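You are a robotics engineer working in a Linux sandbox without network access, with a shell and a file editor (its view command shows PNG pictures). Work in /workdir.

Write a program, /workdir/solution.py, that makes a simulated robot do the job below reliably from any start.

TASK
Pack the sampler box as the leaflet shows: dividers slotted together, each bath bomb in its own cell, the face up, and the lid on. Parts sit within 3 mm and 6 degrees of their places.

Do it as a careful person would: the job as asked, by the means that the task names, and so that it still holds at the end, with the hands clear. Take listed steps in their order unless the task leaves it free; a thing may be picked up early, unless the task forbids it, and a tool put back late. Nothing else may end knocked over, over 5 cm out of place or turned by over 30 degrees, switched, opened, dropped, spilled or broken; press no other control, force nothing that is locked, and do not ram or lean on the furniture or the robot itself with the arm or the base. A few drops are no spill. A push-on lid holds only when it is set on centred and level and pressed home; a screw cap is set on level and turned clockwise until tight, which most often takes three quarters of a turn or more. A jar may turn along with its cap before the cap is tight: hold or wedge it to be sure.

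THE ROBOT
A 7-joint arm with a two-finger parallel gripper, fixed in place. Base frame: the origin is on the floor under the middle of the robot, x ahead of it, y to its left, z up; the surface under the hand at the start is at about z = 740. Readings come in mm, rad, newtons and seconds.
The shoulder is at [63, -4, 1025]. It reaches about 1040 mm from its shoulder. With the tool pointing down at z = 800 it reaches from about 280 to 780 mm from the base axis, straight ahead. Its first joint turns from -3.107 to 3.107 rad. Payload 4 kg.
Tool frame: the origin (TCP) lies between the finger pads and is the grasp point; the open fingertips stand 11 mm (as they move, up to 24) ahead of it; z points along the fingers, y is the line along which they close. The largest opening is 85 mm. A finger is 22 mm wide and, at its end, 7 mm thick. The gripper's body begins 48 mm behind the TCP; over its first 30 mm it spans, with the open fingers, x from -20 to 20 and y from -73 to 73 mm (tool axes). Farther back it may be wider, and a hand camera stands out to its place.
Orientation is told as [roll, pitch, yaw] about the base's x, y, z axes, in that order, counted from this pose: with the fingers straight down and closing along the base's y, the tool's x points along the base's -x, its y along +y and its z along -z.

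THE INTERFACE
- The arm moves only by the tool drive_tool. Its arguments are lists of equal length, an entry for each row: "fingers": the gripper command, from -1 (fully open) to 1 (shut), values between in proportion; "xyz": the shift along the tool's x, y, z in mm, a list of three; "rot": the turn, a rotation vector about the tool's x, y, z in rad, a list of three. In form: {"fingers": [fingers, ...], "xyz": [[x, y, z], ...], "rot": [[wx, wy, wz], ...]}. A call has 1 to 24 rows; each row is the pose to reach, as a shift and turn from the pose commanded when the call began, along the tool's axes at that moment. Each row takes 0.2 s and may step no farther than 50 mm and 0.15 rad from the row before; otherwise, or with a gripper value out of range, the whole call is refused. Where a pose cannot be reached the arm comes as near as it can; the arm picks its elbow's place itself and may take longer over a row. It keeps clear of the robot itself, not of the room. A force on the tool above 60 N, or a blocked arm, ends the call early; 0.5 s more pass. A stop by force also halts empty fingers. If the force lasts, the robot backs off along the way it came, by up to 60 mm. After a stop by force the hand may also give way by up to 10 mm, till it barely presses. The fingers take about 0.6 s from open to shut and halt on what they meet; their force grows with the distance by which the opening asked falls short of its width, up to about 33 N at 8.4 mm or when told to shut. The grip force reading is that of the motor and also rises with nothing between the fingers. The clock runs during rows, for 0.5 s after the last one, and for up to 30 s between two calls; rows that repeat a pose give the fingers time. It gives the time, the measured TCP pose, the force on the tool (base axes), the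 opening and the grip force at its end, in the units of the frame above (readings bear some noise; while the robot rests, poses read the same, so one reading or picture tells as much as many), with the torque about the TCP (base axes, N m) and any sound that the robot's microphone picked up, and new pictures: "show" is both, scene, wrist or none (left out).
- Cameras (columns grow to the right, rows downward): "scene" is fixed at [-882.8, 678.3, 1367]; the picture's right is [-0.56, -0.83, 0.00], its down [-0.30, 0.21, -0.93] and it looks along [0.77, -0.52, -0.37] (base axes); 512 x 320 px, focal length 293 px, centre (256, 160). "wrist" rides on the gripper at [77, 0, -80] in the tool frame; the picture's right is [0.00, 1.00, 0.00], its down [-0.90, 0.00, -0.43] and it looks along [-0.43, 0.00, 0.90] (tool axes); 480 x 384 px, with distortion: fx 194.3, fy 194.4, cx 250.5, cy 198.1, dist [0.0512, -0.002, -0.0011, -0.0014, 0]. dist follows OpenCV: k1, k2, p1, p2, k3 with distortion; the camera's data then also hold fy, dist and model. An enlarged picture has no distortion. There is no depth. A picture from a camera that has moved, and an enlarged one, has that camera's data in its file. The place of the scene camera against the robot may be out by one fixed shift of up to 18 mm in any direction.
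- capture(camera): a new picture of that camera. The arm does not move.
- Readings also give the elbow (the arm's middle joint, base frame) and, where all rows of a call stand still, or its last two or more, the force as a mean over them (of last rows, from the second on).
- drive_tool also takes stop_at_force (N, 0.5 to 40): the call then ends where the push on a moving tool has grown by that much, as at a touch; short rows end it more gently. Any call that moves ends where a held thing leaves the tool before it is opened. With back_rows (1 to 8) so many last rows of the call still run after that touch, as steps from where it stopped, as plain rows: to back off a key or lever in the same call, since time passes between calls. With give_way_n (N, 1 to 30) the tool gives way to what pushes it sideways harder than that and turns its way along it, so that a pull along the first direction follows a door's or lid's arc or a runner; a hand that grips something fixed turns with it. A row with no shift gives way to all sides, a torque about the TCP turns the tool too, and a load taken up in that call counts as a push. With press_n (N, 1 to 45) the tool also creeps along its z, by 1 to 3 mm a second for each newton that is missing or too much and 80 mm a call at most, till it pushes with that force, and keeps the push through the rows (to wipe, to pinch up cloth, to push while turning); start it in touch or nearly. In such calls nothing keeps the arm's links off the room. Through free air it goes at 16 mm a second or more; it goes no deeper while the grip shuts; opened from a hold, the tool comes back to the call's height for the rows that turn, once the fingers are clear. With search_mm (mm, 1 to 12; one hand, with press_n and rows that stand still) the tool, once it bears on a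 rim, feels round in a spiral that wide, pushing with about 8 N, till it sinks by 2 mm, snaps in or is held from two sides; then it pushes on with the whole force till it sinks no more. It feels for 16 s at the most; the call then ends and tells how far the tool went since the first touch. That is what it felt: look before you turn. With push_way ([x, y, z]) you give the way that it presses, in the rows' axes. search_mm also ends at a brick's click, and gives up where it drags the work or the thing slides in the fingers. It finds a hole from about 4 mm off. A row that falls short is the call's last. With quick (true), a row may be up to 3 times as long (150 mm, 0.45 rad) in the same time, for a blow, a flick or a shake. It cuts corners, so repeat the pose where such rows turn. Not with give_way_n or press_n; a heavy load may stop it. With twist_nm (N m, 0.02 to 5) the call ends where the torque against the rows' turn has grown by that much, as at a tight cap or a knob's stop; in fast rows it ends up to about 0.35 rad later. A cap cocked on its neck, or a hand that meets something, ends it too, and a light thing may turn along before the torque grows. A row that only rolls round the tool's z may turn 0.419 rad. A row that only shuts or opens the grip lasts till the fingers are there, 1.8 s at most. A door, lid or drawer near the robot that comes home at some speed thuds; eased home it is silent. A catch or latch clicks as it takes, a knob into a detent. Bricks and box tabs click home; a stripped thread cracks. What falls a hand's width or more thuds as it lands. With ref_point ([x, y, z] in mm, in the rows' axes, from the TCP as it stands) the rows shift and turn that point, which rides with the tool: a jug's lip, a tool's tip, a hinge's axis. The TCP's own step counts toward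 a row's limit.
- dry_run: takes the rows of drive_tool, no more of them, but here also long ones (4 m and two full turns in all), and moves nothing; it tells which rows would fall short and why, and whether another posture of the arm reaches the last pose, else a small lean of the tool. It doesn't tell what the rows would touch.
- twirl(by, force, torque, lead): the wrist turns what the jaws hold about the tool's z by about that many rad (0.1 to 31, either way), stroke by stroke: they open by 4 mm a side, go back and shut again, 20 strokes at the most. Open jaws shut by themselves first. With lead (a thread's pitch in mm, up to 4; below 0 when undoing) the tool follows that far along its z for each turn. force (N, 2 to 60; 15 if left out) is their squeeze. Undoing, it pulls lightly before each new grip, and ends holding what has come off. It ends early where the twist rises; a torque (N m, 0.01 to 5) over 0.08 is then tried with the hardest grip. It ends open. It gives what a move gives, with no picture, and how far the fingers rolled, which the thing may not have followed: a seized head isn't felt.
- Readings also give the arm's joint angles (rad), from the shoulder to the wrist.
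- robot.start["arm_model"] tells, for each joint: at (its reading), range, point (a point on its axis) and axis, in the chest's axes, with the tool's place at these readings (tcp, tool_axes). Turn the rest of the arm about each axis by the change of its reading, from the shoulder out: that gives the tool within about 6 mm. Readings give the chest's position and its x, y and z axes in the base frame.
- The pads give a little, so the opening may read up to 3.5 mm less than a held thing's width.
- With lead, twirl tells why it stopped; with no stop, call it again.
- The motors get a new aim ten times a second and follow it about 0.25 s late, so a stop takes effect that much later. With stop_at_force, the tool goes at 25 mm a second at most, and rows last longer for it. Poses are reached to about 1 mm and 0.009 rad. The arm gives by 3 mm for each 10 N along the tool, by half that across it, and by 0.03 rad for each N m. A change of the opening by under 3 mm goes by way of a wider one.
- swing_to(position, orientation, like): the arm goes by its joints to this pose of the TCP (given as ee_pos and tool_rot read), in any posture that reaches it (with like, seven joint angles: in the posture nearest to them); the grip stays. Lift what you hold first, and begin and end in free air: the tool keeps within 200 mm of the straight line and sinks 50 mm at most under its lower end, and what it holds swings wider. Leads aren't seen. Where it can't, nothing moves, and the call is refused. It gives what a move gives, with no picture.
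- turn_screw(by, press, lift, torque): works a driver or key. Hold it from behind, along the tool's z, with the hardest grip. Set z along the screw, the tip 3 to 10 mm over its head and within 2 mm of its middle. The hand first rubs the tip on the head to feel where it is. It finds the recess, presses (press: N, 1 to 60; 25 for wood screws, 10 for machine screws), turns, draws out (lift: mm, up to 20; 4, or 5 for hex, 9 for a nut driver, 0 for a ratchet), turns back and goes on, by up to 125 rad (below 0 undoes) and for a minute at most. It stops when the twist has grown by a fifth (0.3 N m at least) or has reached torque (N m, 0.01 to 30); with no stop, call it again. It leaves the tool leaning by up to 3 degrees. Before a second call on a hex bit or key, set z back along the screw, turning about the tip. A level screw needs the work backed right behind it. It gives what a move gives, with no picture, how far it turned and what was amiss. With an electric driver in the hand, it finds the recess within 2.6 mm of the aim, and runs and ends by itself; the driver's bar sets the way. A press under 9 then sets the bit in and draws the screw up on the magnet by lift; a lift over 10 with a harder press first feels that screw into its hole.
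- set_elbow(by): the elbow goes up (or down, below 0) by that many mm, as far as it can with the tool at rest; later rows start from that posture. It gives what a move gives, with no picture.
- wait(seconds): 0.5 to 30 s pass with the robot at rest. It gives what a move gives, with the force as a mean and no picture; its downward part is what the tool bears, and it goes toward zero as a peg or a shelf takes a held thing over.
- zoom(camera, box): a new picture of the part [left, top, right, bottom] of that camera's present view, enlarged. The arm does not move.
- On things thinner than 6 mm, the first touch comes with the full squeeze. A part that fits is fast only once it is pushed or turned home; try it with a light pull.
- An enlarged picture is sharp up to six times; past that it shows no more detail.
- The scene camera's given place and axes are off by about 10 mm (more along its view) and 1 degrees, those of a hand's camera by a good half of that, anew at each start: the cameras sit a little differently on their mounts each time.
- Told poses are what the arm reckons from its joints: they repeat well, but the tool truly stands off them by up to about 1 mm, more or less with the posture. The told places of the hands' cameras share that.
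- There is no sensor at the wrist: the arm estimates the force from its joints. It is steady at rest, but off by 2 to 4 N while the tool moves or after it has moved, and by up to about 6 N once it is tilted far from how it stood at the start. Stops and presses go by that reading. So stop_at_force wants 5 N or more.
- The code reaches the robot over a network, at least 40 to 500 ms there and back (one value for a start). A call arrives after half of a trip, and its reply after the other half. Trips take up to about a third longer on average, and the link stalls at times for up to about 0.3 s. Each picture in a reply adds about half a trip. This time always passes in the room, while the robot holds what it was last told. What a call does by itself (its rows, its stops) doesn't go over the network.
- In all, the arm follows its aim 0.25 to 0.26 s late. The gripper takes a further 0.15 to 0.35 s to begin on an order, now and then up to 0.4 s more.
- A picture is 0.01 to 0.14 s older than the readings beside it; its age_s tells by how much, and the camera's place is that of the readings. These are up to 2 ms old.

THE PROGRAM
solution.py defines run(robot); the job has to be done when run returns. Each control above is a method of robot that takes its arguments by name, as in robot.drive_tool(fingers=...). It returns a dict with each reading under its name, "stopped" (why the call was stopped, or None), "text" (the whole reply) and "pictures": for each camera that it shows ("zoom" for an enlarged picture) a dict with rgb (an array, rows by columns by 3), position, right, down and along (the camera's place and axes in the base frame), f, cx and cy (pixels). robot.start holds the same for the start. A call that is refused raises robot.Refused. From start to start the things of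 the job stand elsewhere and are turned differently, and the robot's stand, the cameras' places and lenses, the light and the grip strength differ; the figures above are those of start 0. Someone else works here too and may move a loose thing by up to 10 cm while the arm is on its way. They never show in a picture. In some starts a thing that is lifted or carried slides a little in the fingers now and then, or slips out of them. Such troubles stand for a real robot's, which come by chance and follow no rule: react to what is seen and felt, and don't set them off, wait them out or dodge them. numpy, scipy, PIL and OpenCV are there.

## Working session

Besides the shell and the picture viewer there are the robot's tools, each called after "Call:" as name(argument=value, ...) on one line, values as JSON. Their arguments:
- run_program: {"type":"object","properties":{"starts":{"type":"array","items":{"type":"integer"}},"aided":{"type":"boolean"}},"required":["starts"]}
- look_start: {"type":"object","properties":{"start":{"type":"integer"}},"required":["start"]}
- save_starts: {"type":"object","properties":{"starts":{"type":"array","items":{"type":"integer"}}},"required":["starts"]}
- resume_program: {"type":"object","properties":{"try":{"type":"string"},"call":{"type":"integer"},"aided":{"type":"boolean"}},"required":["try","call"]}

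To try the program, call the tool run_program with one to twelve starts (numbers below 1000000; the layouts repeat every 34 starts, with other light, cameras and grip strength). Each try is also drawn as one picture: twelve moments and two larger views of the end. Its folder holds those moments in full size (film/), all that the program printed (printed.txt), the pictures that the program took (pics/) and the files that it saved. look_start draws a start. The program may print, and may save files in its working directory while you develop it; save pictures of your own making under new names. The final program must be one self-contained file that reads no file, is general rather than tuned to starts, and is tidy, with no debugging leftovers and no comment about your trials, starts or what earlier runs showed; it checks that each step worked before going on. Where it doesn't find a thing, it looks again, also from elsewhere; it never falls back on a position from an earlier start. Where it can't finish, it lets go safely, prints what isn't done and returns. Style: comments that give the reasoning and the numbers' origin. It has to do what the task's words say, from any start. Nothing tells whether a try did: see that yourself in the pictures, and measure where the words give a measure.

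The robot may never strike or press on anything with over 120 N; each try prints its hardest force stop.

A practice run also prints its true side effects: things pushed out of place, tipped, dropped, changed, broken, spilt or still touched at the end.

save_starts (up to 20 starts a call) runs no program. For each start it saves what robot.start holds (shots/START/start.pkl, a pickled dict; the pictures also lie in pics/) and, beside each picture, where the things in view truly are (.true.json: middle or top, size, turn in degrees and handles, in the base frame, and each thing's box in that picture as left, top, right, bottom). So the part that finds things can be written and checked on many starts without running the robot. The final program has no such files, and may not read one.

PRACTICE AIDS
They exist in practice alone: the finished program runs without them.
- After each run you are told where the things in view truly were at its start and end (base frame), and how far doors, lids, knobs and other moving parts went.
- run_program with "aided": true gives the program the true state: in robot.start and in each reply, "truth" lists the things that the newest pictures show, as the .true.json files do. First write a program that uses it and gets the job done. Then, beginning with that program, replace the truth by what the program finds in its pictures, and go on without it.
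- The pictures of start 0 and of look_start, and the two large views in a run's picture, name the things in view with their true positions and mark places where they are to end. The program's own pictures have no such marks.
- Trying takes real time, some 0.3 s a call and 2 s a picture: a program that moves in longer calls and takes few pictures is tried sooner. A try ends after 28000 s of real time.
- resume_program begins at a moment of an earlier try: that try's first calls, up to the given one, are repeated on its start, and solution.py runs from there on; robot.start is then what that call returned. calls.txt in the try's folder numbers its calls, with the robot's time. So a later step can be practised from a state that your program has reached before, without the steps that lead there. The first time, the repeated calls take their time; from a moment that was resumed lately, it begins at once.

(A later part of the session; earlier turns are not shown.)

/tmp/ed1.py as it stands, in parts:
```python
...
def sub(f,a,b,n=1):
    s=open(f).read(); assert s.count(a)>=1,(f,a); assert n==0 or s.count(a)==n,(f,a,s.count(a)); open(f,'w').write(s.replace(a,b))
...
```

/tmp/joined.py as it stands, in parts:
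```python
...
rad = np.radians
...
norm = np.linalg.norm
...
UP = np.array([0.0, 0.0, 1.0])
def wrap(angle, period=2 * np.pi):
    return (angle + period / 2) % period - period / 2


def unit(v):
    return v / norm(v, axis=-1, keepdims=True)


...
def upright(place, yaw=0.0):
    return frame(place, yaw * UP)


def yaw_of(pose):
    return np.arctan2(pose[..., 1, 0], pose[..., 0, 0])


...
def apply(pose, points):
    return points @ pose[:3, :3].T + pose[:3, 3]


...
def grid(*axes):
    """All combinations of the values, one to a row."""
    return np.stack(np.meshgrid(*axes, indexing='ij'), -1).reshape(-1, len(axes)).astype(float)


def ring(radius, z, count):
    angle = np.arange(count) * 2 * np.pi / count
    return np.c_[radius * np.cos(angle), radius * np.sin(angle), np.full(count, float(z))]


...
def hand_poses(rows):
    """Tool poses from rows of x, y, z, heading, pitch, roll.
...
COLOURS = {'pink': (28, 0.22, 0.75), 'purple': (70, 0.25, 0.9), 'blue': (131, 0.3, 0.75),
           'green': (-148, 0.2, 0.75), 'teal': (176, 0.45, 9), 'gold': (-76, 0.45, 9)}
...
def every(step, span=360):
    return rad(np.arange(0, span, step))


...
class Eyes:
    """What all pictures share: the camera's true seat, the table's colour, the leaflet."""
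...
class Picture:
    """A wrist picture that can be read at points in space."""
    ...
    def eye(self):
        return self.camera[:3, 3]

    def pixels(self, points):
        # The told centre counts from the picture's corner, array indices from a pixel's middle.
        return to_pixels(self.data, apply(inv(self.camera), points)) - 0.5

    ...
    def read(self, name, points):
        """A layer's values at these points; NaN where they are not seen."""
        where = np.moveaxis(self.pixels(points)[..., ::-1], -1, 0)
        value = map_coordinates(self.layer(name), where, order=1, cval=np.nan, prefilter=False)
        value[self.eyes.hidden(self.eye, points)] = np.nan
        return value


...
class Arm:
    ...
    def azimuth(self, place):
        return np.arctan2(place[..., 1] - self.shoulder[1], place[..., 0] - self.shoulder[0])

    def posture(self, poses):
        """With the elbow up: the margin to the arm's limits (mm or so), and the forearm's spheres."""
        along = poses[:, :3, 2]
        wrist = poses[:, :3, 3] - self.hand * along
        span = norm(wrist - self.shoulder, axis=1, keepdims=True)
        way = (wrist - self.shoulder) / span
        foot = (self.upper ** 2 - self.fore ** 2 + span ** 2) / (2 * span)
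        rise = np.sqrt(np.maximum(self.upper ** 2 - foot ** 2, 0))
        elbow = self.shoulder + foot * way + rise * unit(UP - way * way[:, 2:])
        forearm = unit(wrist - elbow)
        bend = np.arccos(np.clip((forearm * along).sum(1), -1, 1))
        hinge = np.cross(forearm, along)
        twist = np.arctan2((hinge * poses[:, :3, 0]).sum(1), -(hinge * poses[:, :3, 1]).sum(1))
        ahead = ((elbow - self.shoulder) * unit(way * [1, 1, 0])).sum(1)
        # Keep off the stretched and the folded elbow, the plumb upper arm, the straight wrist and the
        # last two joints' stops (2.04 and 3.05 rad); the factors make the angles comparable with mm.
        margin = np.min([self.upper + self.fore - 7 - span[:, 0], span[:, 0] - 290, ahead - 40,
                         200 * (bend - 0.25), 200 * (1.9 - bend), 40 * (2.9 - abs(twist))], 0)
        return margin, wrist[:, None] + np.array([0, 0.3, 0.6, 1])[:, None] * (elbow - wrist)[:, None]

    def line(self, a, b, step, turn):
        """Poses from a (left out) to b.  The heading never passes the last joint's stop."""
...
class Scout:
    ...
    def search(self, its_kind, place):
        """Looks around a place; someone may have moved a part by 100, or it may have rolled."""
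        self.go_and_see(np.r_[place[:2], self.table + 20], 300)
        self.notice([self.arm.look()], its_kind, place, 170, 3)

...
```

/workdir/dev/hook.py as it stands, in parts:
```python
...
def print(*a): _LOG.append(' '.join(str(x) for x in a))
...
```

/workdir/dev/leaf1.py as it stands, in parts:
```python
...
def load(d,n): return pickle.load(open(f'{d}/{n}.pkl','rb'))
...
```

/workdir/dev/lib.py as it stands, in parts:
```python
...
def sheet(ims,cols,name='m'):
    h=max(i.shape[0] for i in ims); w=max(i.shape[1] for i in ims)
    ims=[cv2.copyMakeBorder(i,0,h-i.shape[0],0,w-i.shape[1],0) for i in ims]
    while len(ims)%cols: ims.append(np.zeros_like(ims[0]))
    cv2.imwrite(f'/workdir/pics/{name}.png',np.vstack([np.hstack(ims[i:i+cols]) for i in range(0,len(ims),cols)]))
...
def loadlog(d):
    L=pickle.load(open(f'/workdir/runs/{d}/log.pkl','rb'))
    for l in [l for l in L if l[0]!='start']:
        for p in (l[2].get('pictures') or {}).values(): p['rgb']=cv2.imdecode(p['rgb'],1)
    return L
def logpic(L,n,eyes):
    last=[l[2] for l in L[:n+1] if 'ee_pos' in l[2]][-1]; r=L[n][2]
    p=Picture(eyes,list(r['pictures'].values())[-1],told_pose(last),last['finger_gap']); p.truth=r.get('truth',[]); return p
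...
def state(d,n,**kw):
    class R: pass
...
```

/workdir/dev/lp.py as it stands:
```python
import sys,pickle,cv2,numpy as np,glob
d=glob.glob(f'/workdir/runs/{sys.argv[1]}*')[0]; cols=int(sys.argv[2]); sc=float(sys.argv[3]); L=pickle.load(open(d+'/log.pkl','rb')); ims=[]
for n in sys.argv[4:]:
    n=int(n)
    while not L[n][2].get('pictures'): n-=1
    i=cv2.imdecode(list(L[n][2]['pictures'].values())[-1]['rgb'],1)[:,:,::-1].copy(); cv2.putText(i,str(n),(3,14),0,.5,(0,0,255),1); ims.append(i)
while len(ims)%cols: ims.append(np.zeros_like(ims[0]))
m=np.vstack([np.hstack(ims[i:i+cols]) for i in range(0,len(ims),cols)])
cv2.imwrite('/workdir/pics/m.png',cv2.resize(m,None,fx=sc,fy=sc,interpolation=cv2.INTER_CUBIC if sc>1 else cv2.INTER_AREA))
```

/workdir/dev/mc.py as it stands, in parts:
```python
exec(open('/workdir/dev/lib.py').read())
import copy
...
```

```bash
cd /workdir; sed -n '/\[157\] picked/,$p' runs/043_start38/log.txt | grep -v fit_from | cut -c1-185 | head -90; python3 dev/lp.py 043_start38 3 1 163 164 166 175 226 233
```

```text
  [157] picked  green bath bomb (410 402 800 h46 p5 r5) gap 32.8 q3 -0.28
      [158] stopped in row 13: the held thing left the tool; the command  [639.7, 451.1, 850.0] [-1.1, 1.0, 0.0] 26.8
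green bath bomb: it slipped out of the fingers
    [162] examine fit green bath bomb (652.1 454.7 742.4|-0.0 t0.0) moved [-5.8  1.   0.5] share 0.97 err [ 0.1  0.7 -1.6] yaw 83.0 tilt 145
    [163] belt fit 0.64 [ 0.42  0.67 -0.62] err [ 0.1  0.7 -1.6] yaw 83.0 tilt 145
    [165] find_roll fit green bath bomb (652.6 454.3 746.7|61.2 t0.0) moved [-0.1 -0.7  4.3] share 0.62 err [0.6 0.3 2.7] yaw 83.0 tilt 145
    [165] find_roll fit green bath bomb (651.7 454.6 747.4|61.2 t0.0) moved [-0.2  0.3  5. ] share 0.55 err [-0.3  0.6  3.4] yaw 83.0 tilt 145
    [165] find_roll fit green bath bomb (651.9 454.7 747.2|61.2 t0.0) moved [-0.1  0.2  4.8] share 0.58 err [-0.1  0.7  3.2] yaw 83.0 tilt 145
    [167] pick fit green bath bomb (652.2 454.2 746.3|61.2 t0.0) moved [-0.3  0.3 -0.4] share 0.67 err [0.2 0.2 2.3] yaw 83.0 tilt 145
green bath bomb: the fingers missed it
    [173] examine fit green bath bomb (652.4 455.1 742.4|-0.0 t0.0) moved [ 0.2 -5.1  0.6] share 0.97 err [-0.6  1.1 -0.6] yaw 82.0 tilt 151
    [174] belt fit 0.63 [ 0.41  0.72 -0.56] err [-0.6  1.1 -0.6] yaw 82.0 tilt 151
    [176] find_roll fit green bath bomb (652.9 454.5 746.4|61.2 t0.0) moved [-0.3 -0.7  4. ] share 0.56 err [-0.1  0.5  3.4] yaw 82.0 tilt 151
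    [176] find_roll fit green bath bomb (652.0 454.6 747.2|61.2 t0.0) moved [-0.5  0.1  4.7] share 0.57 err [-1.   0.6  4.2] yaw 82.0 tilt 151
    [176] find_roll fit green bath bomb (652.1 454.8 747.0|61.2 t0.0) moved [-0.4  0.1  4.6] share 0.40 err [-0.9  0.8  4. ] yaw 82.0 tilt 151
    [178] pick fit green bath bomb (652.7 454.6 746.0|61.2 t0.0) moved [ 0.   0.3 -0.4] share 0.69 err [-0.3  0.6  3. ] yaw 82.0 tilt 151
green bath bomb: the fingers missed it
    [193] find_furniture fit leaflet (845.3 544.4 740.0|-47.2 t0.0) moved [-0.5 -1.7  0.1] share 0.33 
  box moved [ 1.5 -0.5] 0.0
    [197] examine fit green bath bomb (652.4 456.1 741.7|0.0 t0.0) moved [ 3.5 -2.1 -0.2] share 0.97 err [-0.6  0.1 -1.3] yaw 79.0 tilt 151
    [198] belt fit 0.58 [ 0.38  0.66 -0.64] err [-0.6  0.1 -1.3] yaw 79.0 tilt 151
    [200] find_roll fit green bath bomb (652.8 455.5 746.5|61.3 t0.0) moved [-0.3 -0.7  4.8] share 0.54 err [-0.2 -0.5  3.5] yaw 79.0 tilt 151
    [200] find_roll fit green bath bomb (652.0 455.9 747.2|61.3 t0.0) moved [-0.4  0.2  5.5] share 0.48 err [-1.  -0.1  4.2] yaw 79.0 tilt 151
    [200] find_roll fit green bath bomb (652.0 455.9 747.1|61.3 t0.0) moved [-0.3  0.2  5.4] share 0.44 err [-1.  -0.1  4.1] yaw 79.0 tilt 151
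    [202] pick fit green bath bomb (652.6 455.5 746.4|61.3 t0.0) moved [-0.1  0.1 -0.1] share 0.67 err [-0.4 -0.5  3.4] yaw 79.0 tilt 151
green bath bomb: the fingers missed it
    [208] examine fit green bath bomb (652.8 456.4 742.0|-0.0 t0.0) moved [ 3.1 -2.1  0.1] share 0.94 err [-0.2  0.4 -1. ] yaw 78.0 tilt 151
    [209] belt fit 0.58 [ 0.41  0.65 -0.64] err [-0.2  0.4 -1. ] yaw 78.0 tilt 151
    [211] find_roll fit green bath bomb (652.9 456.3 742.8|61.3 t0.0) moved [-0.  -0.1  0.8] share 0.44 err [-0.1  0.3 -0.2] yaw 78.0 tilt 151
    [211] find_roll fit green bath bomb (652.6 456.4 747.2|61.3 t0.0) moved [-0.1  0.1  5.2] share 0.50 err [-0.4  0.4  4.2] yaw 78.0 tilt 151
    [211] find_roll fit green bath bomb (652.8 456.5 747.1|61.3 t0.0) moved [ 0.1 -0.   5.1] share 0.52 err [-0.2  0.5  4.1] yaw 78.0 tilt 151
  [211] ROLL [ -3. -50.   0.] err [-0.2  0.5  4.1] yaw 78.0 tilt 151
    [213] pick fit green bath bomb (652.7 456.3 747.7|61.3 t0.0) moved [-0.2  0.1  0.6] share 0.71 err [-0.3  0.3  4.7] yaw 78.0 tilt 151
green bath bomb: the fingers missed it
    [219] examine fit green bath bomb (652.2 456.5 742.1|-0.0 t0.0) moved [-0.4 -5.9  0.2] share 0.97 err [-0.8  0.5 -0.9] yaw 78.0 tilt 151
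    [220] belt fit 0.50 [ 0.37  0.7  -0.62] err [-0.8  0.5 -0.9] yaw 78.0 tilt 151
    [222] find_roll fit green bath bomb (652.3 456.4 742.8|61.3 t0.0) moved [-0.  -0.2  0.7] share 0.52 err [-0.7  0.4 -0.2] yaw 78.0 tilt 151
    [222] find_roll fit green bath bomb (652.0 456.4 747.0|61.3 t0.0) moved [-0.2  0.2  4.9] share 0.50 err [-1.   0.4  4. ] yaw 78.0 tilt 151
    [222] find_roll fit green bath bomb (652.0 456.4 747.0|61.3 t0.0) moved [-0.2  0.2  4.9] share 0.58 err [-1.   0.4  4. ] yaw 78.0 tilt 151
  [222] ROLL [  1. -52.   0.] err [-1.   0.4  4. ] yaw 78.0 tilt 151
    [224] pick fit green bath bomb (652.2 456.3 747.2|61.3 t0.0) moved [ 0.  -0.2  0.2] share 0.83 err [-0.8  0.3  4.2] yaw 78.0 tilt 151
      [227] stopped in row 4: the held thing left the tool; the commande  [644.8, 451.2, 803.5] [-2.1, 1.8, 1.0] 26.8
green bath bomb: it slipped out of the fingers
    [231] examine fit green bath bomb (653.8 451.7 741.8|-0.0 t0.0) moved [-0.9 -5.4 -0. ] share 0.97 err [-0.2  0.7 -1.2] yaw 74.0 tilt 151
    [232] belt fit 0.51 [ 0.53 -0.52 -0.67] err [-0.2  0.7 -1.2] yaw 74.0 tilt 151
    [234] find_roll fit green bath bomb (653.1 452.1 745.2|61.3 t0.0) moved [-0.1  0.8  3.3] share 0.64 err [-0.9  1.1  2.2] yaw 74.0 tilt 151
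    [234] find_roll fit green bath bomb (653.3 451.7 745.8|61.3 t0.0) moved [-0.3  0.5  4. ] share 0.52 err [-0.7  0.7  2.8] yaw 74.0 tilt 151
    [234] find_roll fit green bath bomb (653.3 451.8 745.5|61.3 t0.0) moved [-0.2  0.5  3.7] share 0.66 err [-0.7  0.8  2.5] yaw 74.0 tilt 151
    [236] pick fit green bath bomb (654.2 451.1 746.0|61.3 t0.0) moved [-0.3 -1.4  0.8] share 0.72 err [0.2 0.1 3. ] yaw 74.0 tilt 151
green bath bomb: the fingers met something on the way to it
    [249] find_furniture fit leaflet (846.7 544.2 739.7|-47.6 t0.0) moved [-1.6  1.2 -0.1] share 0.42 
    [253] examine fit green bath bomb (651.6 452.8 741.6|0.0 t0.0) moved [-3.3  3.6 -0.2] share 0.92 err [-0.4  0.8 -1.4] yaw 76.0 tilt 151
    [254] belt fit 0.62 [ 0.55 -0.5  -0.67] err [-0.4  0.8 -1.4] yaw 76.0 tilt 151
    [256] find_roll fit green bath bomb (650.8 453.5 744.6|61.3 t0.0) moved [0.2 1.  3. ] share 0.64 err [-1.2  1.5  1.6] yaw 76.0 tilt 151
    [256] find_roll fit green bath bomb (651.2 453.0 745.4|61.3 t0.0) moved [-0.   0.4  3.8] share 0.50 err [-0.8  1.   2.4] yaw 76.0 tilt 151
    [256] find_roll fit green bath bomb (651.2 453.0 745.1|61.3 t0.0) moved [-0.   0.4  3.5] share 0.67 err [-0.8  1.   2.1] yaw 76.0 tilt 151
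    [259] locate fit green bath bomb (651.4 453.8 743.9|61.3 t0.0) moved [ 5.3 -8.5 -0. ] share 0.83 err [-0.6  1.8  0.9] yaw 76.0 tilt 151
    [260] belt fit 0.52 [ 0.52 -0.46 -0.72] err [-0.6  1.8  0.9] yaw 76.0 tilt 151
  off green bath bomb [1 1] [ 5.3 -8.5 -0. ] yaw 0.0 E3.35 err [-10.7   1.2   0.9] yaw 76.0 tilt 151
      [262] stopped in row 16: the force on the tool changed by as much   [648.6, 451.3, 800.5] [-0.9, 0.2, 1.9] 21.2
  [265] nudged (54 55 84 h30 p5 r-5) gap 20.9
    [268] locate fit green bath bomb (650.2 454.4 743.9|61.3 t0.0) moved [ 5.  -7.2  0. ] share 0.82 err [-0.8  1.4  0.9] yaw 76.0 tilt 151
    [269] belt fit 0.33 [ 0.62 -0.42 -0.67] err [-0.8  1.4  0.9] yaw 76.0 tilt 151
  off green bath bomb [1 1] [ 5.  -7.2  0. ] yaw 0.0 E2.91 err [-9.5  0.5  0.9] yaw 76.0 tilt 151
      [271] stopped in row 18: the force on the tool changed by as much   [647.6, 452.1, 800.2] [0.9, 0.2, -0.5] 21.2
  [275] nudged (53 56 84 h30 p5 r-5) gap 20.9
    [278] locate fit green bath bomb (651.5 459.3 743.9|61.3 t0.0) moved [ 9.9 -6.   0. ] share 0.72 err [-0.5  1.3  0.9] yaw 71.0 tilt 140
    [279] belt fit 0.64 [ 0.35 -0.71 -0.62] err [-0.5  1.3  0.9] yaw 71.0 tilt 140
    [282] find_roll fit green bath bomb (651.3 458.3 745.1|61.3 t0.0) moved [-0.9 -0.3  1.3] share 0.65 err [-0.7  0.3  2.1] yaw 71.0 tilt 140
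    [282] find_roll fit green bath bomb (651.1 458.6 745.0|61.3 t0.0) moved [-0.7  0.   1.1] share 0.57 err [-0.9  0.6  2. ] yaw 71.0 tilt 140
    [282] find_roll fit green bath bomb (651.0 459.2 743.3|61.3 t0.0) moved [-0.3  0.3 -0.5] share 0.63 err [-1.   1.2  0.3] yaw 71.0 tilt 140
  off green bath bomb [1 1] [ 8.9 -6.2  1.3] yaw -0.0 E3.63 err [-10.5  -4.5   0.9] yaw 71.0 tilt 140
      [285] stopped in row 18: the force on the tool changed by as much   [647.3, 452.5, 798.9] [-0.7, 0.2, 0.3] 20.9
  [288] nudged (53 54 83 h60 p5 r-10) gap 20.9
    [291] locate fit green bath bomb (646.0 455.9 743.8|61.3 t0.0) moved [ 4.4 -2.9 -0.1] share 0.94 err [-1.   1.9  0.8] yaw 72.0 tilt 135
    [292] belt fit 0.87 [ 0.24 -0.65 -0.72] err [-1.   1.9  0.8] yaw 72.0 tilt 135
    [295] find_roll fit green bath bomb (645.9 456.1 743.8|61.3 t0.0) moved [0.1 0.2 0. ] share 0.79 err [-1.1  2.1  0.8] yaw 72.0 tilt 135
    [295] find_roll fit green bath bomb (646.5 455.1 745.4|61.3 t0.0) moved [-0.5 -0.9  1.6] share 0.87 err [-0.5  1.1  2.4] yaw 72.0 tilt 135
    [295] find_roll fit green bath bomb (646.4 455.3 744.6|61.3 t0.0) moved [-0.4 -0.6  0.8] share 0.61 err [-0.6  1.3  1.6] yaw 72.0 tilt 135
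  [295] ROLL [102. -90.   0.] err [-0.5  1.1  2.4] yaw 72.0 tilt 135
green bath bomb: it has rolled over
Not done: green bath bomb, purple bath bomb, face bath bomb, purple bath bomb, green bath bomb, blue bath bomb, pink bath bomb, lid
calls 296 pictures 105 clock 605.2 cpu 74
```

View /workdir/pics/m.png

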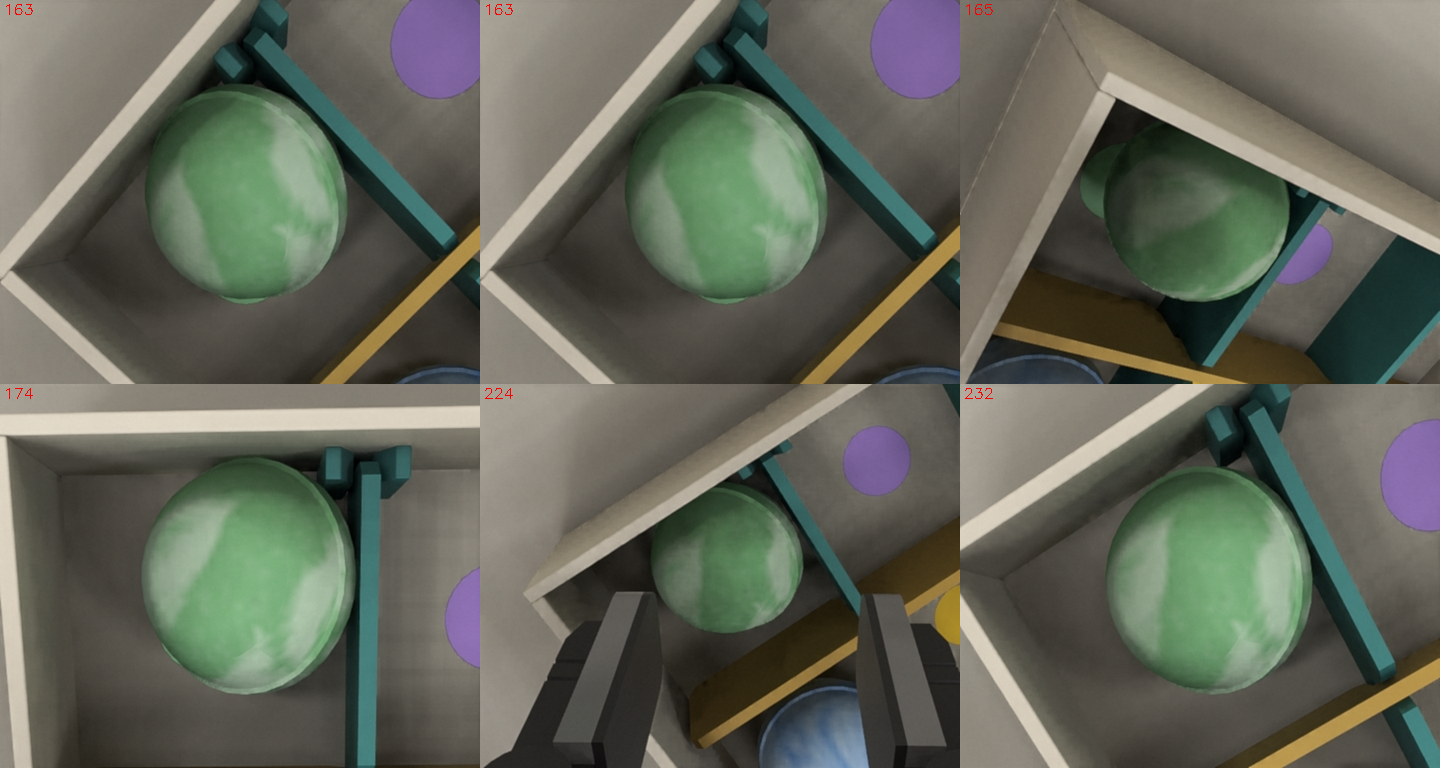

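```bash
cd /workdir; cat > dev/after.py <<'E'
import pickle,glob,numpy as np,re,sys
for d in sorted(glob.glob('/workdir/runs/03[5678]_*')+glob.glob('/workdir/runs/04[3-9]_*')+glob.glob('/workdir/runs/0[5-9]*_*')):
    try: T=open(d+'/log.txt').read().split('\n')
    except Exception: continue
    for i,l in enumerate(T):
        if 'bath bomb: it slipped' in l:
            pk=[x for x in T[:i] if ' picked ' in x][-1]; st=[x for x in T[:i] if 'left the tool' in x][-1:]
            ex=[x for x in T[i:] if 'examine fit' in x][:1]
            o=re.search(r'\((\S+) (\S+) ',pk); e=re.search(r'\((\S+) (\S+) (\S+)\|',ex[0]) if ex else None
            h=re.search(r'row (\d+).*?\[(\S+), (\S+), (\S+)\]',st[0]) if st else None
            print(d[-11:],pk.split()[0],l[:6],'from',o[1],o[2],'hand',h and h.groups(),'found',e and e.groups(),ex and ex[0][-9:])
E
python3 dev/after.py; ls dev
```

```text
035_start15 [179] purple from 391 192 hand ('3', '391.0', '528.1', '802.6') found ('392.2', '530.8', '741.7') .0 tilt 0
036_start16 [115] blue b from 320 430 hand ('1', '319.9', '430.3', '803.4') found ('321.7', '428.6', '743.5') .0 tilt 0
036_start20 [136] blue b from 408 396 hand ('8', '491.8', '366.4', '846.5') found ('405.4', '401.8', '735.3') 0 tilt 61
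036_start20 [289] pink b from 459 146 hand ('7', '548.1', '185.0', '847.9') found ('463.6', '142.1', '740.9') .0 tilt 0
036_start25 [277] blue b from 507 517 hand ('3', '574.1', '649.4', '789.3') found ('586.6', '663.9', '740.1') .0 tilt 0
036_start27 [307] green  from 386 575 hand ('4', '720.0', '244.1', '808.4') found ('724.3', '246.3', '744.6') .0 tilt 0
038_start39 [124] green  from 244 412 hand None found ('540.3', '441.1', '739.9') .0 tilt 0
038_start39 [340] blue b from 484 627 hand ('9', '481.0', '485.0', '846.1') found ('503.0', '536.7', '733.2') 0 tilt 49
038_start40 [126] blue b from 394 365 hand ('7', '445.1', '285.2', '844.9') found ('394.1', '365.3', '741.7') .0 tilt 0
038_start41 [237] green  from 415 515 hand None found ('380.6', '576.2', '741.4') .0 tilt 0
038_start42 [116] pink b from 365 280 hand ('7', '449.9', '288.1', '849.4') found ('393.4', '281.2', '732.8') 0 tilt 59
038_start54 [165] green  from 581 102 hand ('11', '653.7', '289.2', '850.1') found ('610.4', '183.8', '740.1') .0 tilt 0
038_start66 [211] purple from 520 176 hand ('11', '640.4', '260.5', '851.0') found ('662.4', '286.5', '736.3') 0 tilt 86
043_start38 [157] green  from 410 402 hand ('13', '639.7', '451.1', '850.0') found ('652.1', '454.7', '742.4')  tilt 145
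043_start38 [157] green  from 410 402 hand ('4', '644.8', '451.2', '803.5') found ('653.8', '451.7', '741.8')  tilt 151
043_start45 [115] green  from 436 249 hand ('7', '478.9', '335.4', '848.2') found ('443.8', '252.6', '740.1') .0 tilt 0
043_start46 [237] green  from 100 524 hand ('18', '451.2', '381.0', '850.5') found ('426.5', '391.3', '738.8') 0 tilt 39
043_start46 [318] blue b from 120 663 hand ('11', '302.7', '555.8', '848.0') found ('238.3', '532.3', '735.1')  tilt 116
043_start49 [117] green  from 366 429 hand ('7', '430.8', '397.2', '846.2') found ('360.1', '433.8', '740.2') .0 tilt 0
043_start53 [136] green  from 115 572 hand ('5', '129.5', '554.6', '846.1') found ('476.6', '448.0', '740.7') .0 tilt 0
043_start53 [212] purple from 389 559 hand ('7', '383.4', '481.7', '846.4') found ('302.9', '605.4', '734.8') 0 tilt 59
043_start55 [252] face b from 405 638 hand ('7', '451.7', '558.9', '829.9') found ('406.8', '637.4', '738.7') .0 tilt 0
after.py
arm0.py
base.py
belt.pkl
belt.py
belt2.py
belt3.py
cal0.py
cal1.py
grips.py
hook.py
leaf0.py
leaf1.py
lib.py
lp.py
ls.py
mc.py
mk.sh
mont.py
nst.py
offline.py
pm.py
s.sh
slips.py
t0.py
t1.py
t2.py
tc.py
x1.py
x10.py
x2.py
x3.py
x4.py
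x5.py
x6.py
x7.py
x8.py
x9.py
```

```bash
cd /workdir; cat > dev/marb.py <<'E'
exec(open('/workdir/dev/lib.py').read())
import re
out=[]
for d in sorted(glob.glob('/workdir/runs/03[678]_*')+glob.glob('/workdir/runs/04[3-9]_*')):
    d=d.split('/')[-1]
    try: L=loadlog(d); T=open(f'/workdir/runs/{d}/log.txt').read().split('\n'); p=state(d,10**6)
    except Exception as e: print(d,e); continue
    for i,l in enumerate(T):
        m=re.match(r'\s+\[(\d+)\] belt fit (\S+).* yaw (\S+) tilt (\S+)',l)
        if not m: continue
        f=re.match(r'\s+\[\d+\] (\w+) fit (\w+) bath bomb \((\S+) (\S+) (\S+)\|',T[i-1])
        if not f: continue
        n=int(m[1]); pic=logpic(L,n,p.eyes); mid=np.array([float(f[k]) for k in (3,4,5)])+17*UP
        t=min([t for t in pic.truth if t['name']=='mini bath bomb'],key=lambda t:norm(mid-t['centre']))
        out.append(dict(run=d,n=n,where=f[1],colour=f[2],mid=mid,belt=float(m[2]),yaw=float(m[3]),tilt=float(m[4]),true=t,data={k:(cv2.imencode('.jpg',v,[1,97])[1] if k=='rgb' else v) for k,v in pic.data.items()},hand=pic.hand,gap=pic.gap,mount=p.eyes.mount,neutral=p.eyes.neutral))
pickle.dump(out,open('/workdir/dev/marb.pkl','wb')); print(len(out))
E
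time python3 dev/marb.py 2>&1 | tail -5
cat > /tmp/t2.py <<'E'
exec(open('/workdir/dev/lib.py').read())
D=pickle.load(open('/workdir/dev/marb.pkl','rb'))
def pic(o):
    e=Eyes(); e.mount=o['mount']; e.neutral=o['neutral']
    return Picture(e,{**o['data'],'rgb':cv2.imdecode(o['data']['rgb'],1)},o['hand'],o['gap'])
ims=[]
for run in ('043_start38','043_start53','038_start39'):
  for o in [o for o in D if o['run']==run][:20]:
    p=pic(o); g=grid(np.linspace(-18,18,120),np.linspace(-18,18,120)); z=np.sqrt(np.maximum(19**2-(g**2).sum(1),0))
    P=apply(upright(o['mid'],rad(o['yaw'])),np.c_[g,z]); px=p.pixels(P).astype(np.float32).reshape(120,120,2)
    im=cv2.remap(p.data['rgb'][:,:,::-1].copy(),px[...,0],px[...,1],cv2.INTER_LINEAR); cv2.putText(im,'%d t%d %s'%(o['n'],o['tilt'],o['where'][0]),(1,10),0,.35,(0,0,255),1); ims.append(im)
  while len(ims)%10: ims.append(ims[0]*0)
sheet(ims,10); print(D[0]['true'])
E
python3 /tmp/t2.py
```

```text
036_start19 max() iterable argument is empty
831
{'name': 'mini bath bomb', 'centre': [320.0, 432.0, 762.0], 'size': [40.0, 40.0, 36.0], 'yaw': 163.0, 'tilt': 0, 'foot_top_z': [744.0, 780.0]}
real	0m32.224s
user	0m29.152s
sys	0m1.798s
```

View /workdir/pics/m.png

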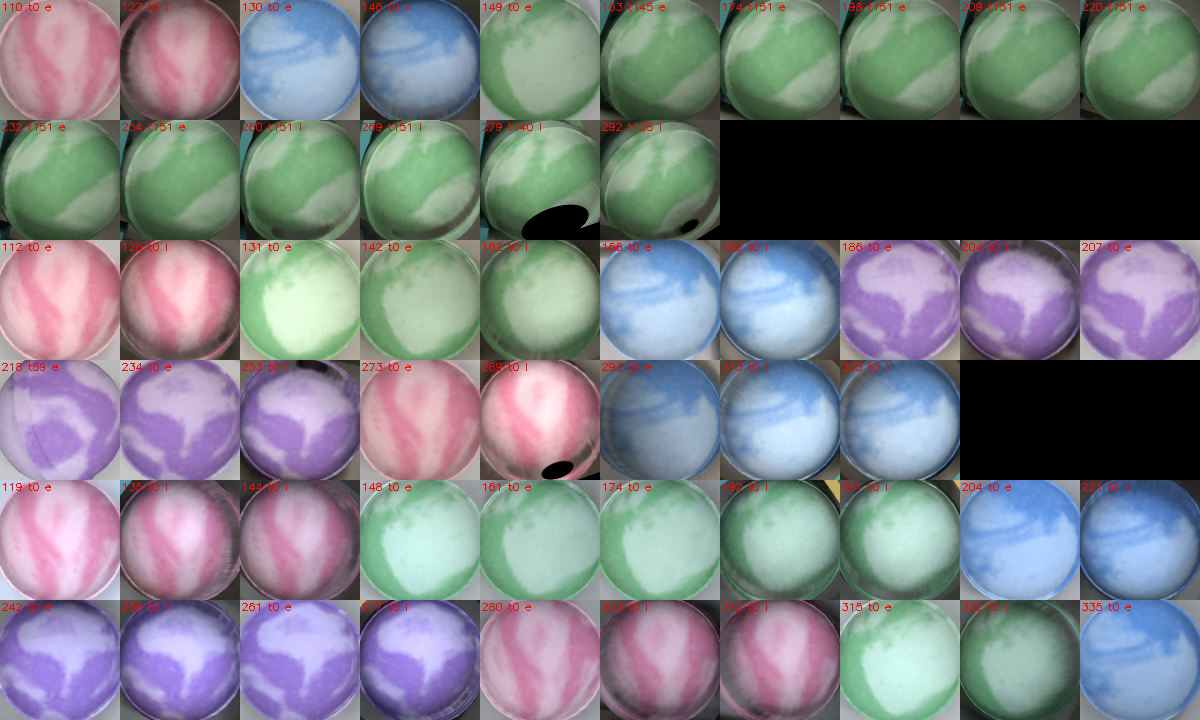

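```bash
cd /workdir; cat > /tmp/t3.py <<'E'
exec(open('/workdir/dev/lib.py').read())
D=pickle.load(open('/workdir/dev/marb.pkl','rb'))
def pic(o):
    e=Eyes(); e.mount=o['mount']; e.neutral=o['neutral']
    return Picture(e,{**o['data'],'rgb':cv2.imdecode(o['data']['rgb'],1)},o['hand'],o['gap'])
CAP=np.vstack([ring(19*np.sin(a),19*np.cos(a),int(44*np.sin(a))) for a in rad(np.arange(6,61,7))]); print(len(CAP))
def marbling(picture,thing_kind,middle,turns):
    points=CAP@turns.transpose(0,2,1)
    hue=rad(COLOURS[thing_kind][0])
    picture.layers['m']=picture.chroma@np.array([np.cos(hue),np.sin(hue)],np.float32)
    v=picture.read('m',points+middle)
    return np.where(points@unit(picture.eye-middle)>0.5*19,v,np.nan)
def ncc(a,b):
    both=a+b-(a+b)
    a,b=a+both,b+both
    a=a-np.nanmean(a,1,keepdims=True); b=b-np.nanmean(b,1,keepdims=True)
    return np.nansum(a*b,1)/np.sqrt(np.nansum(a*a,1)*np.nansum(b*b,1)+1e-12), np.isfinite(both).mean(1)
rolls=rad(grid(range(-48,49,6),range(-48,49,6),[0])); rolls=rolls[norm(rolls,axis=1)<rad(49)]
TURNS=(Rotation.from_rotvec(rolls).as_matrix()[:,None]@Rotation.from_euler('z',every(5)[:,None]).as_matrix()).reshape(-1,3,3); R=np.repeat(rolls,72,0)
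known={}; res=[]; t0=time.time()
import warnings; warnings.simplefilter('ignore')
sel=[o for o in D if o['run'][:3] in('043','038') or o['tilt']>3 or (o['run'],o['colour']) not in known and not known.update({(o['run'],o['colour']):0})]
known={}
for o in sel:
    p=pic(o); k=o['run'],o['colour']
    if k not in known:
        known[k]=marbling(p,o['colour'],o['mid'],np.eye(3)[None]); continue
    s,ov=ncc(marbling(p,o['colour'],o['mid'],TURNS),known[k]); s=np.where(ov>0.3,s,-1); i=s.argmax(); up=s[norm(R,axis=1)<rad(9)].max()
    res.append((o['run'],o['n'],o['colour'],o['where'],o['tilt'],o['belt'],s[i],np.degrees(norm(R[i])),up,ov[i]))
print(len(res),(time.time()-t0)/len(res)); pickle.dump(res,open('/tmp/res.pkl','wb'))
U=np.array([r[4:] for r in res if r[4]<=3]); print('upright best',np.percentile(U[:,2],[0,1,5,50]).round(2),'tilt',np.percentile(U[:,3],[50,90,99,100]),'up',np.percentile(U[:,4],[0,1,5,50]).round(2))
for r in res:
    if r[4]>3 or r[8]<.8 or r[7]>9: print('%s %d %s %s tilt %d belt %.2f best %.2f at %.0f up %.2f ov %.2f'%r)
E
python3 /tmp/t3.py
```

```text
167
356 0.1940249941322241
upright best [0.91 0.95 0.96 0.98] tilt [0.         0.         6.         8.48528137] up [0.91 0.95 0.96 0.98]
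036_start16 270 purple examine tilt 8 belt 0.33 best 0.97 at 8 up 0.97 ov 0.92
036_start20 142 blue examine tilt 61 belt 0.97 best 0.81 at 48 up 0.53 ov 0.54
036_start26 212 purple examine tilt 5 belt 0.35 best 0.97 at 8 up 0.97 ov 0.89
038_start39 346 blue examine tilt 49 belt 0.40 best 0.92 at 47 up 0.57 ov 0.57
038_start42 122 pink examine tilt 59 belt 0.84 best 0.59 at 48 up 0.39 ov 0.51
038_start58 282 pink examine tilt 67 belt 1.18 best 0.78 at 48 up 0.36 ov 0.54
038_start66 217 purple examine tilt 86 belt 1.19 best 0.78 at 42 up 0.53 ov 0.57
038_start66 233 purple examine tilt 67 belt 0.69 best 0.76 at 48 up 0.58 ov 0.50
043_start38 163 green examine tilt 145 belt 0.64 best 0.66 at 48 up 0.12 ov 0.55
043_start38 174 green examine tilt 151 belt 0.63 best 0.72 at 48 up 0.10 ov 0.53
043_start38 198 green examine tilt 151 belt 0.58 best 0.71 at 48 up 0.07 ov 0.53
043_start38 209 green examine tilt 151 belt 0.58 best 0.72 at 48 up 0.10 ov 0.51
043_start38 220 green examine tilt 151 belt 0.50 best 0.73 at 48 up 0.10 ov 0.51
043_start38 232 green examine tilt 151 belt 0.51 best 0.71 at 48 up 0.07 ov 0.53
043_start38 254 green examine tilt 151 belt 0.62 best 0.71 at 48 up 0.10 ov 0.51
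043_start38 260 green locate tilt 151 belt 0.52 best 0.72 at 48 up 0.31 ov 0.38
043_start38 269 green locate tilt 151 belt 0.33 best 0.71 at 48 up 0.32 ov 0.35
043_start38 279 green locate tilt 140 belt 0.64 best 0.63 at 35 up 0.35 ov 0.80
043_start38 292 green locate tilt 135 belt 0.87 best 0.63 at 35 up 0.39 ov 0.78
043_start46 244 green examine tilt 39 belt 0.89 best 0.97 at 40 up 0.36 ov 0.62
043_start46 324 blue examine tilt 116 belt 0.52 best 0.62 at 32 up 0.31 ov 0.68
043_start46 340 blue examine tilt 49 belt 0.44 best 0.96 at 47 up 0.67 ov 0.54
043_start48 258 blue examine tilt 5 belt 0.27 best 0.97 at 8 up 0.97 ov 0.92
043_start49 305 green examine tilt 6 belt 0.40 best 0.98 at 8 up 0.98 ov 0.95
043_start50 230 purple examine tilt 8 belt 0.40 best 0.96 at 8 up 0.96 ov 0.92
043_start53 218 purple examine tilt 59 belt 0.72 best 0.68 at 46 up 0.49 ov 0.54
```

```bash
cd /workdir; cat dev/mc.py; awk '{print $1,$2}' /tmp/mc.txt | sort | uniq -c | sort -k2n | tr '\n' ';'; grep -v blue /tmp/mc.txt | cut -c1-110 | head -40
```

```text
exec(open('/workdir/dev/lib.py').read())
import copy
rng=np.random.default_rng(1); seen=set(); tot=Counter(); bad=Counter()
for d in sorted(glob.glob('/workdir/runs/03[5678]_*'),reverse=True):
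    n=int(d.split('start')[-1])%34
    if n in seen or not os.path.exists(d+'/states.pkl'): continue
    S=pickle.load(open(d+'/states.pkl','rb'))
    if not S: continue
    seen.add(n); p=state(d.split('/')[-1],min(S)); p.home=p.box.place
    spots=sum(STEPS,[])
    real=[t for t in p.loose if t.score>(0.55 if t.kind not in (TEAL,GOLD) else 0)]
    p.loose=real
    for t in [t for t in real if t.kind not in (TEAL,GOLD)]+[p.box]:
        for _ in range(4 if t.kind.name.endswith('bomb') else 8):
            old=t.pose; a=rng.uniform(0,7); r=rng.uniform(45,100)
            t.pose=shifted(old,[r*np.cos(a),r*np.sin(a),0])
            half=87 if t is p.box else 91 if t.kind is LID else 21
            pts=apply(t.pose,grid(np.linspace(-half,half,7),np.linspace(-half,half,7),[0]))
            hit=(abs(apply(inv(p.leaflet.pose),pts)[:,:2])<[210,96]).all(1).any() if p.leaflet else False
            for o in [p.box]+real:
                if o is t: continue
                h=[87,87] if o is p.box else abs(o.kind.hull).max(0)[:2]
                hit|=(abs(apply(inv(o.pose),pts)[:,:2])<np.add(h,8)).all(1).any()
            if not hit:
                key=t.kind.name.split()[-1] if t.kind is not FACE else 'face'; tot[key]+=1; fails=[]
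                for spot in (spots if t is p.box else [s for s in spots if s.kind is t.kind][:1]):
                    p.packed=spots[:spots.index(spot)]
                    th=t if t is not p.box else min([x for x in real if x.kind is spot.kind],key=p.trouble,default=None)
                    if th is None: continue
                    keep=th.pose
                    if th.kind in ROUND.values(): th.pose=upright(th.place,yaw_of(p.box.pose))
                    p.vacated=[x for x in real if x.kind is not th.kind and x.kind in ROUND.values()][:1] if 0 else []
                    take,direct=p.plan(th,spot)
                    if take is None:
                        p.resting_places=lambda k:[1]
                        take,direct=p.plan(th,spot); del p.resting_places
                        fails.append((spot.kind.name,'detour' if take is not None else 'NONE'))
                    th.pose=keep
                p.packed=[]
                if any(f[1]=='NONE' for f in fails):
                    bad[key]+=1; print(n,key,t.place[:2].round(),'dist %.0f'%norm((t.place-p.arm.shoulder)[:2]),'leaf',(inv(p.leaflet.pose)@t.pose)[:2,3].round(),[f[0] for f in fails if f[1]=='NONE'],flush=True)
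            t.pose=old
print(len(seen),tot,bad)
      3 0 bomb;      2 1 bomb;      4 17 box;      1 20 box;      2 29 box;      3 30 bomb;      1 32 bomb;      1 33 box;      1 33 lid;20 box [742. 308.] dist 748 leaf [   4. -188.] ['gold divider']
17 box [645. 435.] dist 729 leaf [  93. -244.] ['teal divider']
17 box [643. 441.] dist 732 leaf [  88. -241.] ['teal divider']
17 box [665. 459.] dist 760 leaf [  93. -213.] ['teal divider', 'teal divider']
17 box [645. 398.] dist 707 leaf [ 118. -273.] ['teal divider']
33 lid [971. 155.] dist 924 leaf [ 387. -179.] ['lid']
33 box [691. 394.] dist 744 leaf [  20. -204.] ['teal divider']
29 box [683. 344.] dist 712 leaf [  35. -208.] ['teal divider']
29 box [643. 378.] dist 695 leaf [ -18. -210.] ['teal divider']
```

```bash
cd /workdir; cat > /tmp/t1.py <<'E'
exec(open('/workdir/dev/lib.py').read())
p=state('043_start45',125); a=p.arm
for h,pi,r in ((30,10,0),(90,10,0),(-60,0,0),(-135,-12,20),(-150,-12,20),(-100,-12,20),(150,30,0),(120,50,0),(-60,50,0)):
    poses=hand_poses([441,280,821,rad(h),rad(pi),rad(r)]); self=a
    along = poses[:, :3, 2]; wrist = poses[:, :3, 3] - self.hand * along
    span = norm(wrist - self.shoulder, axis=1, keepdims=True); way = (wrist - self.shoulder) / span
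    foot = (self.upper ** 2 - self.fore ** 2 + span ** 2) / (2 * span); rise = np.sqrt(np.maximum(self.upper ** 2 - foot ** 2, 0))
    elbow = self.shoulder + foot * way + rise * unit(UP - way * way[:, 2:]); forearm = unit(wrist - elbow)
    hinge = np.cross(forearm, along); twist = np.arctan2((hinge * poses[:, :3, 0]).sum(1), -(hinge * poses[:, :3, 1]).sum(1))
    print(h,pi,r,np.degrees(twist).round(),np.degrees(wrap(yaw_of(poses)-a.azimuth(poses[:,:3,3]))).round())
E
python3 /tmp/t1.py; cat /tmp/ed1.py | head -12
```

```text
30 10 0 [-9.] [-6.]
90 10 0 [71.] [54.]
-60 0 0 [-96.] [-96.]
-135 -12 20 [134.] [-171.]
-150 -12 20 [126.] [174.]
-100 -12 20 [159.] [-136.]
150 30 0 [142.] [114.]
120 50 0 [146.] [84.]
-60 50 0 [-146.] [-96.]
import re
def sub(f,a,b,n=1):
    s=open(f).read(); assert s.count(a)>=1,(f,a); assert n==0 or s.count(a)==n,(f,a,s.count(a)); open(f,'w').write(s.replace(a,b))
A,B,C,D=['/workdir/src/%s.py'%x for x in ('a_shapes','b_vision','c_arm','d_job')]
```

```bash
cd /workdir; rm -rf src_v3; cp -r src src_v3; cat > /tmp/e1.py <<'EOF'
exec(open('/tmp/ed1.py').read()); E='/workdir/src/e_pack.py'
sub(C,"""        ahead = ((elbow""","""        heading = wrap(yaw_of(poses) - self.azimuth(poses[:, :3, 3]))
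        twist = heading + wrap(twist - heading)  # counted the way round that line() takes
        ahead = ((elbow""")
open(B,'a').write('''

# Points on a round bath bomb's top, from its middle, down to 60 degrees from its pole.
CAP = np.vstack([ring(19 * np.sin(a), 19 * np.cos(a), int(44 * np.sin(a))) for a in rad(np.arange(6, 61, 7))])


def marbling(picture, colour, middle, turns):
    """For each turn of a round bath bomb, the colour's strength on its cap; NaN where that faces away."""
    hue = rad(COLOURS[colour][0])
    picture.layers['marbling'] = picture.chroma @ [np.cos(hue), np.sin(hue)]
    points = CAP @ turns.transpose(0, 2, 1)
    return np.where(points @ unit(picture.eye - middle) > 0.4 * 19, picture.read('marbling', points + middle), np.nan)


def find_top(picture, colour, middle, known):
    """Where a top's known marbling shows best, up to 66 degrees from upright: the correlation, and the axis."""
    rolls = rad(grid(range(-66, 67, 6), range(-66, 67, 6), [0]))
    rolls = Rotation.from_rotvec(rolls[norm(rolls, axis=1) < rad(67)]).as_matrix()
    turns = (rolls[:, None] @ Rotation.from_rotvec(every(5)[:, None] * UP).as_matrix()).reshape(-1, 3, 3)
    pair = np.array(np.broadcast_arrays(marbling(picture, colour, middle, turns), known))
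    both = np.isfinite(pair).all(0)
    pair = np.where(both, pair, 0)
    a, b = both * (pair - pair.sum(2, keepdims=True) / np.maximum(both.sum(1, keepdims=True), 1))
    match = (a * b).sum(1) / (norm(a, axis=1) * norm(b, axis=1) + 1e-9) * (both.mean(1) > 0.33)
    return match.max(), turns[match.argmax(), :, 2]
''')
EOF
python3 /tmp/e1.py; cat > /tmp/t3.py <<'E'
exec(open('/workdir/dev/lib.py').read())
D=pickle.load(open('/workdir/dev/marb.pkl','rb'))
def pic(o):
    e=Eyes(); e.mount=o['mount']; e.neutral=o['neutral']
    return Picture(e,{**o['data'],'rgb':cv2.imdecode(o['data']['rgb'],1)},o['hand'],o['gap'])
known={}; res=[]; t0=time.time()
ang=np.array([np.degrees(np.arccos(unit(pic(o).eye-o['mid'])[2])) for o in D]); w=np.array([o['where'] for o in D])
print('view examine',np.percentile(ang[w=='examine'],[50,75,90,95,100]).round(),'locate',np.percentile(ang[w=='locate'],[50,75,90,95,100]).round())
for j,(o,a) in enumerate(zip(D,ang)):
    k=o['run'],o['colour']
    if k not in known:
        known[k]=marbling(pic(o),o['colour'],o['mid'],np.eye(3)[None]),a; continue
    if not(o['tilt']>3 or a+known[k][1]>50 or j%8==0): continue
    s,ax=find_top(pic(o),o['colour'],o['mid'],known[k][0])
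    res.append((o['run'],o['n'],o['colour'],o['where'],o['tilt'],o['belt'],s,np.degrees(np.arccos(ax[2])),known[k][1],a))
print(len(res),(time.time()-t0)/len(res))
U=np.array([r[4:] for r in res if r[4]<=3]); print('upright best',np.percentile(U[:,2],[0,1,5,50]).round(2),'tilt',np.percentile(U[:,3],[50,90,99,100]))
for r in res:
    if r[4]>3 or r[6]<.93 or r[7]>9: print('%s %d %s %s tilt %d belt %.2f best %.2f at %.0f views %.0f %.0f'%r)
E
python3 /tmp/t3.py
```

```text
view examine [ 3.  3.  4.  9. 36.] locate [19. 21. 22. 23. 26.]
108 0.5985682474242316
upright best [0.95 0.95 0.96 0.98] tilt [nan nan nan nan]
036_start16 270 purple examine tilt 8 belt 0.33 best 0.97 at 8 views 2 2
036_start20 142 blue examine tilt 61 belt 0.97 best 0.97 at 64 views 2 2
036_start26 212 purple examine tilt 5 belt 0.35 best 0.97 at 8 views 3 4
038_start39 346 blue examine tilt 49 belt 0.40 best 0.96 at 52 views 3 2
038_start42 122 pink examine tilt 59 belt 0.84 best 0.98 at 60 views 3 3
038_start58 282 pink examine tilt 67 belt 1.18 best 0.96 at 65 views 1 0
038_start66 217 purple examine tilt 86 belt 1.19 best 0.78 at 42 views 3 3
038_start66 233 purple examine tilt 67 belt 0.69 best 0.80 at 65 views 3 4
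043_start38 163 green examine tilt 145 belt 0.64 best 0.82 at 65 views 2 2
043_start38 174 green examine tilt 151 belt 0.63 best 0.87 at 65 views 2 2
043_start38 198 green examine tilt 151 belt 0.58 best 0.87 at 64 views 2 2
043_start38 209 green examine tilt 151 belt 0.58 best 0.86 at 64 views 2 3
043_start38 220 green examine tilt 151 belt 0.50 best 0.87 at 64 views 2 2
043_start38 232 green examine tilt 151 belt 0.51 best 0.87 at 64 views 2 3
043_start38 254 green examine tilt 151 belt 0.62 best 0.85 at 64 views 2 3
043_start38 260 green locate tilt 151 belt 0.52 best 0.93 at 64 views 2 21
043_start38 269 green locate tilt 151 belt 0.33 best 0.91 at 59 views 2 23
043_start38 279 green locate tilt 140 belt 0.64 best 0.65 at 64 views 2 24
043_start38 292 green locate tilt 135 belt 0.87 best 0.66 at 55 views 2 23
043_start46 244 green examine tilt 39 belt 0.89 best 0.97 at 40 views 3 2
043_start46 324 blue examine tilt 116 belt 0.52 best 0.70 at 64 views 3 3
043_start46 340 blue examine tilt 49 belt 0.44 best 0.98 at 51 views 3 3
043_start48 258 blue examine tilt 5 belt 0.27 best 0.97 at 8 views 2 2
043_start49 305 green examine tilt 6 belt 0.40 best 0.97 at 8 views 2 2
043_start50 230 purple examine tilt 8 belt 0.40 best 0.96 at 8 views 2 3
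043_start53 218 purple examine tilt 59 belt 0.72 best 0.90 at 61 views 4 3/tmp/t3.py:15: RuntimeWarning: invalid value encountered in arccos
  res.append((o['run'],o['n'],o['colour'],o['where'],o['tilt'],o['belt'],s,np.degrees(np.arccos(ax[2])),known[k][1],a))
```

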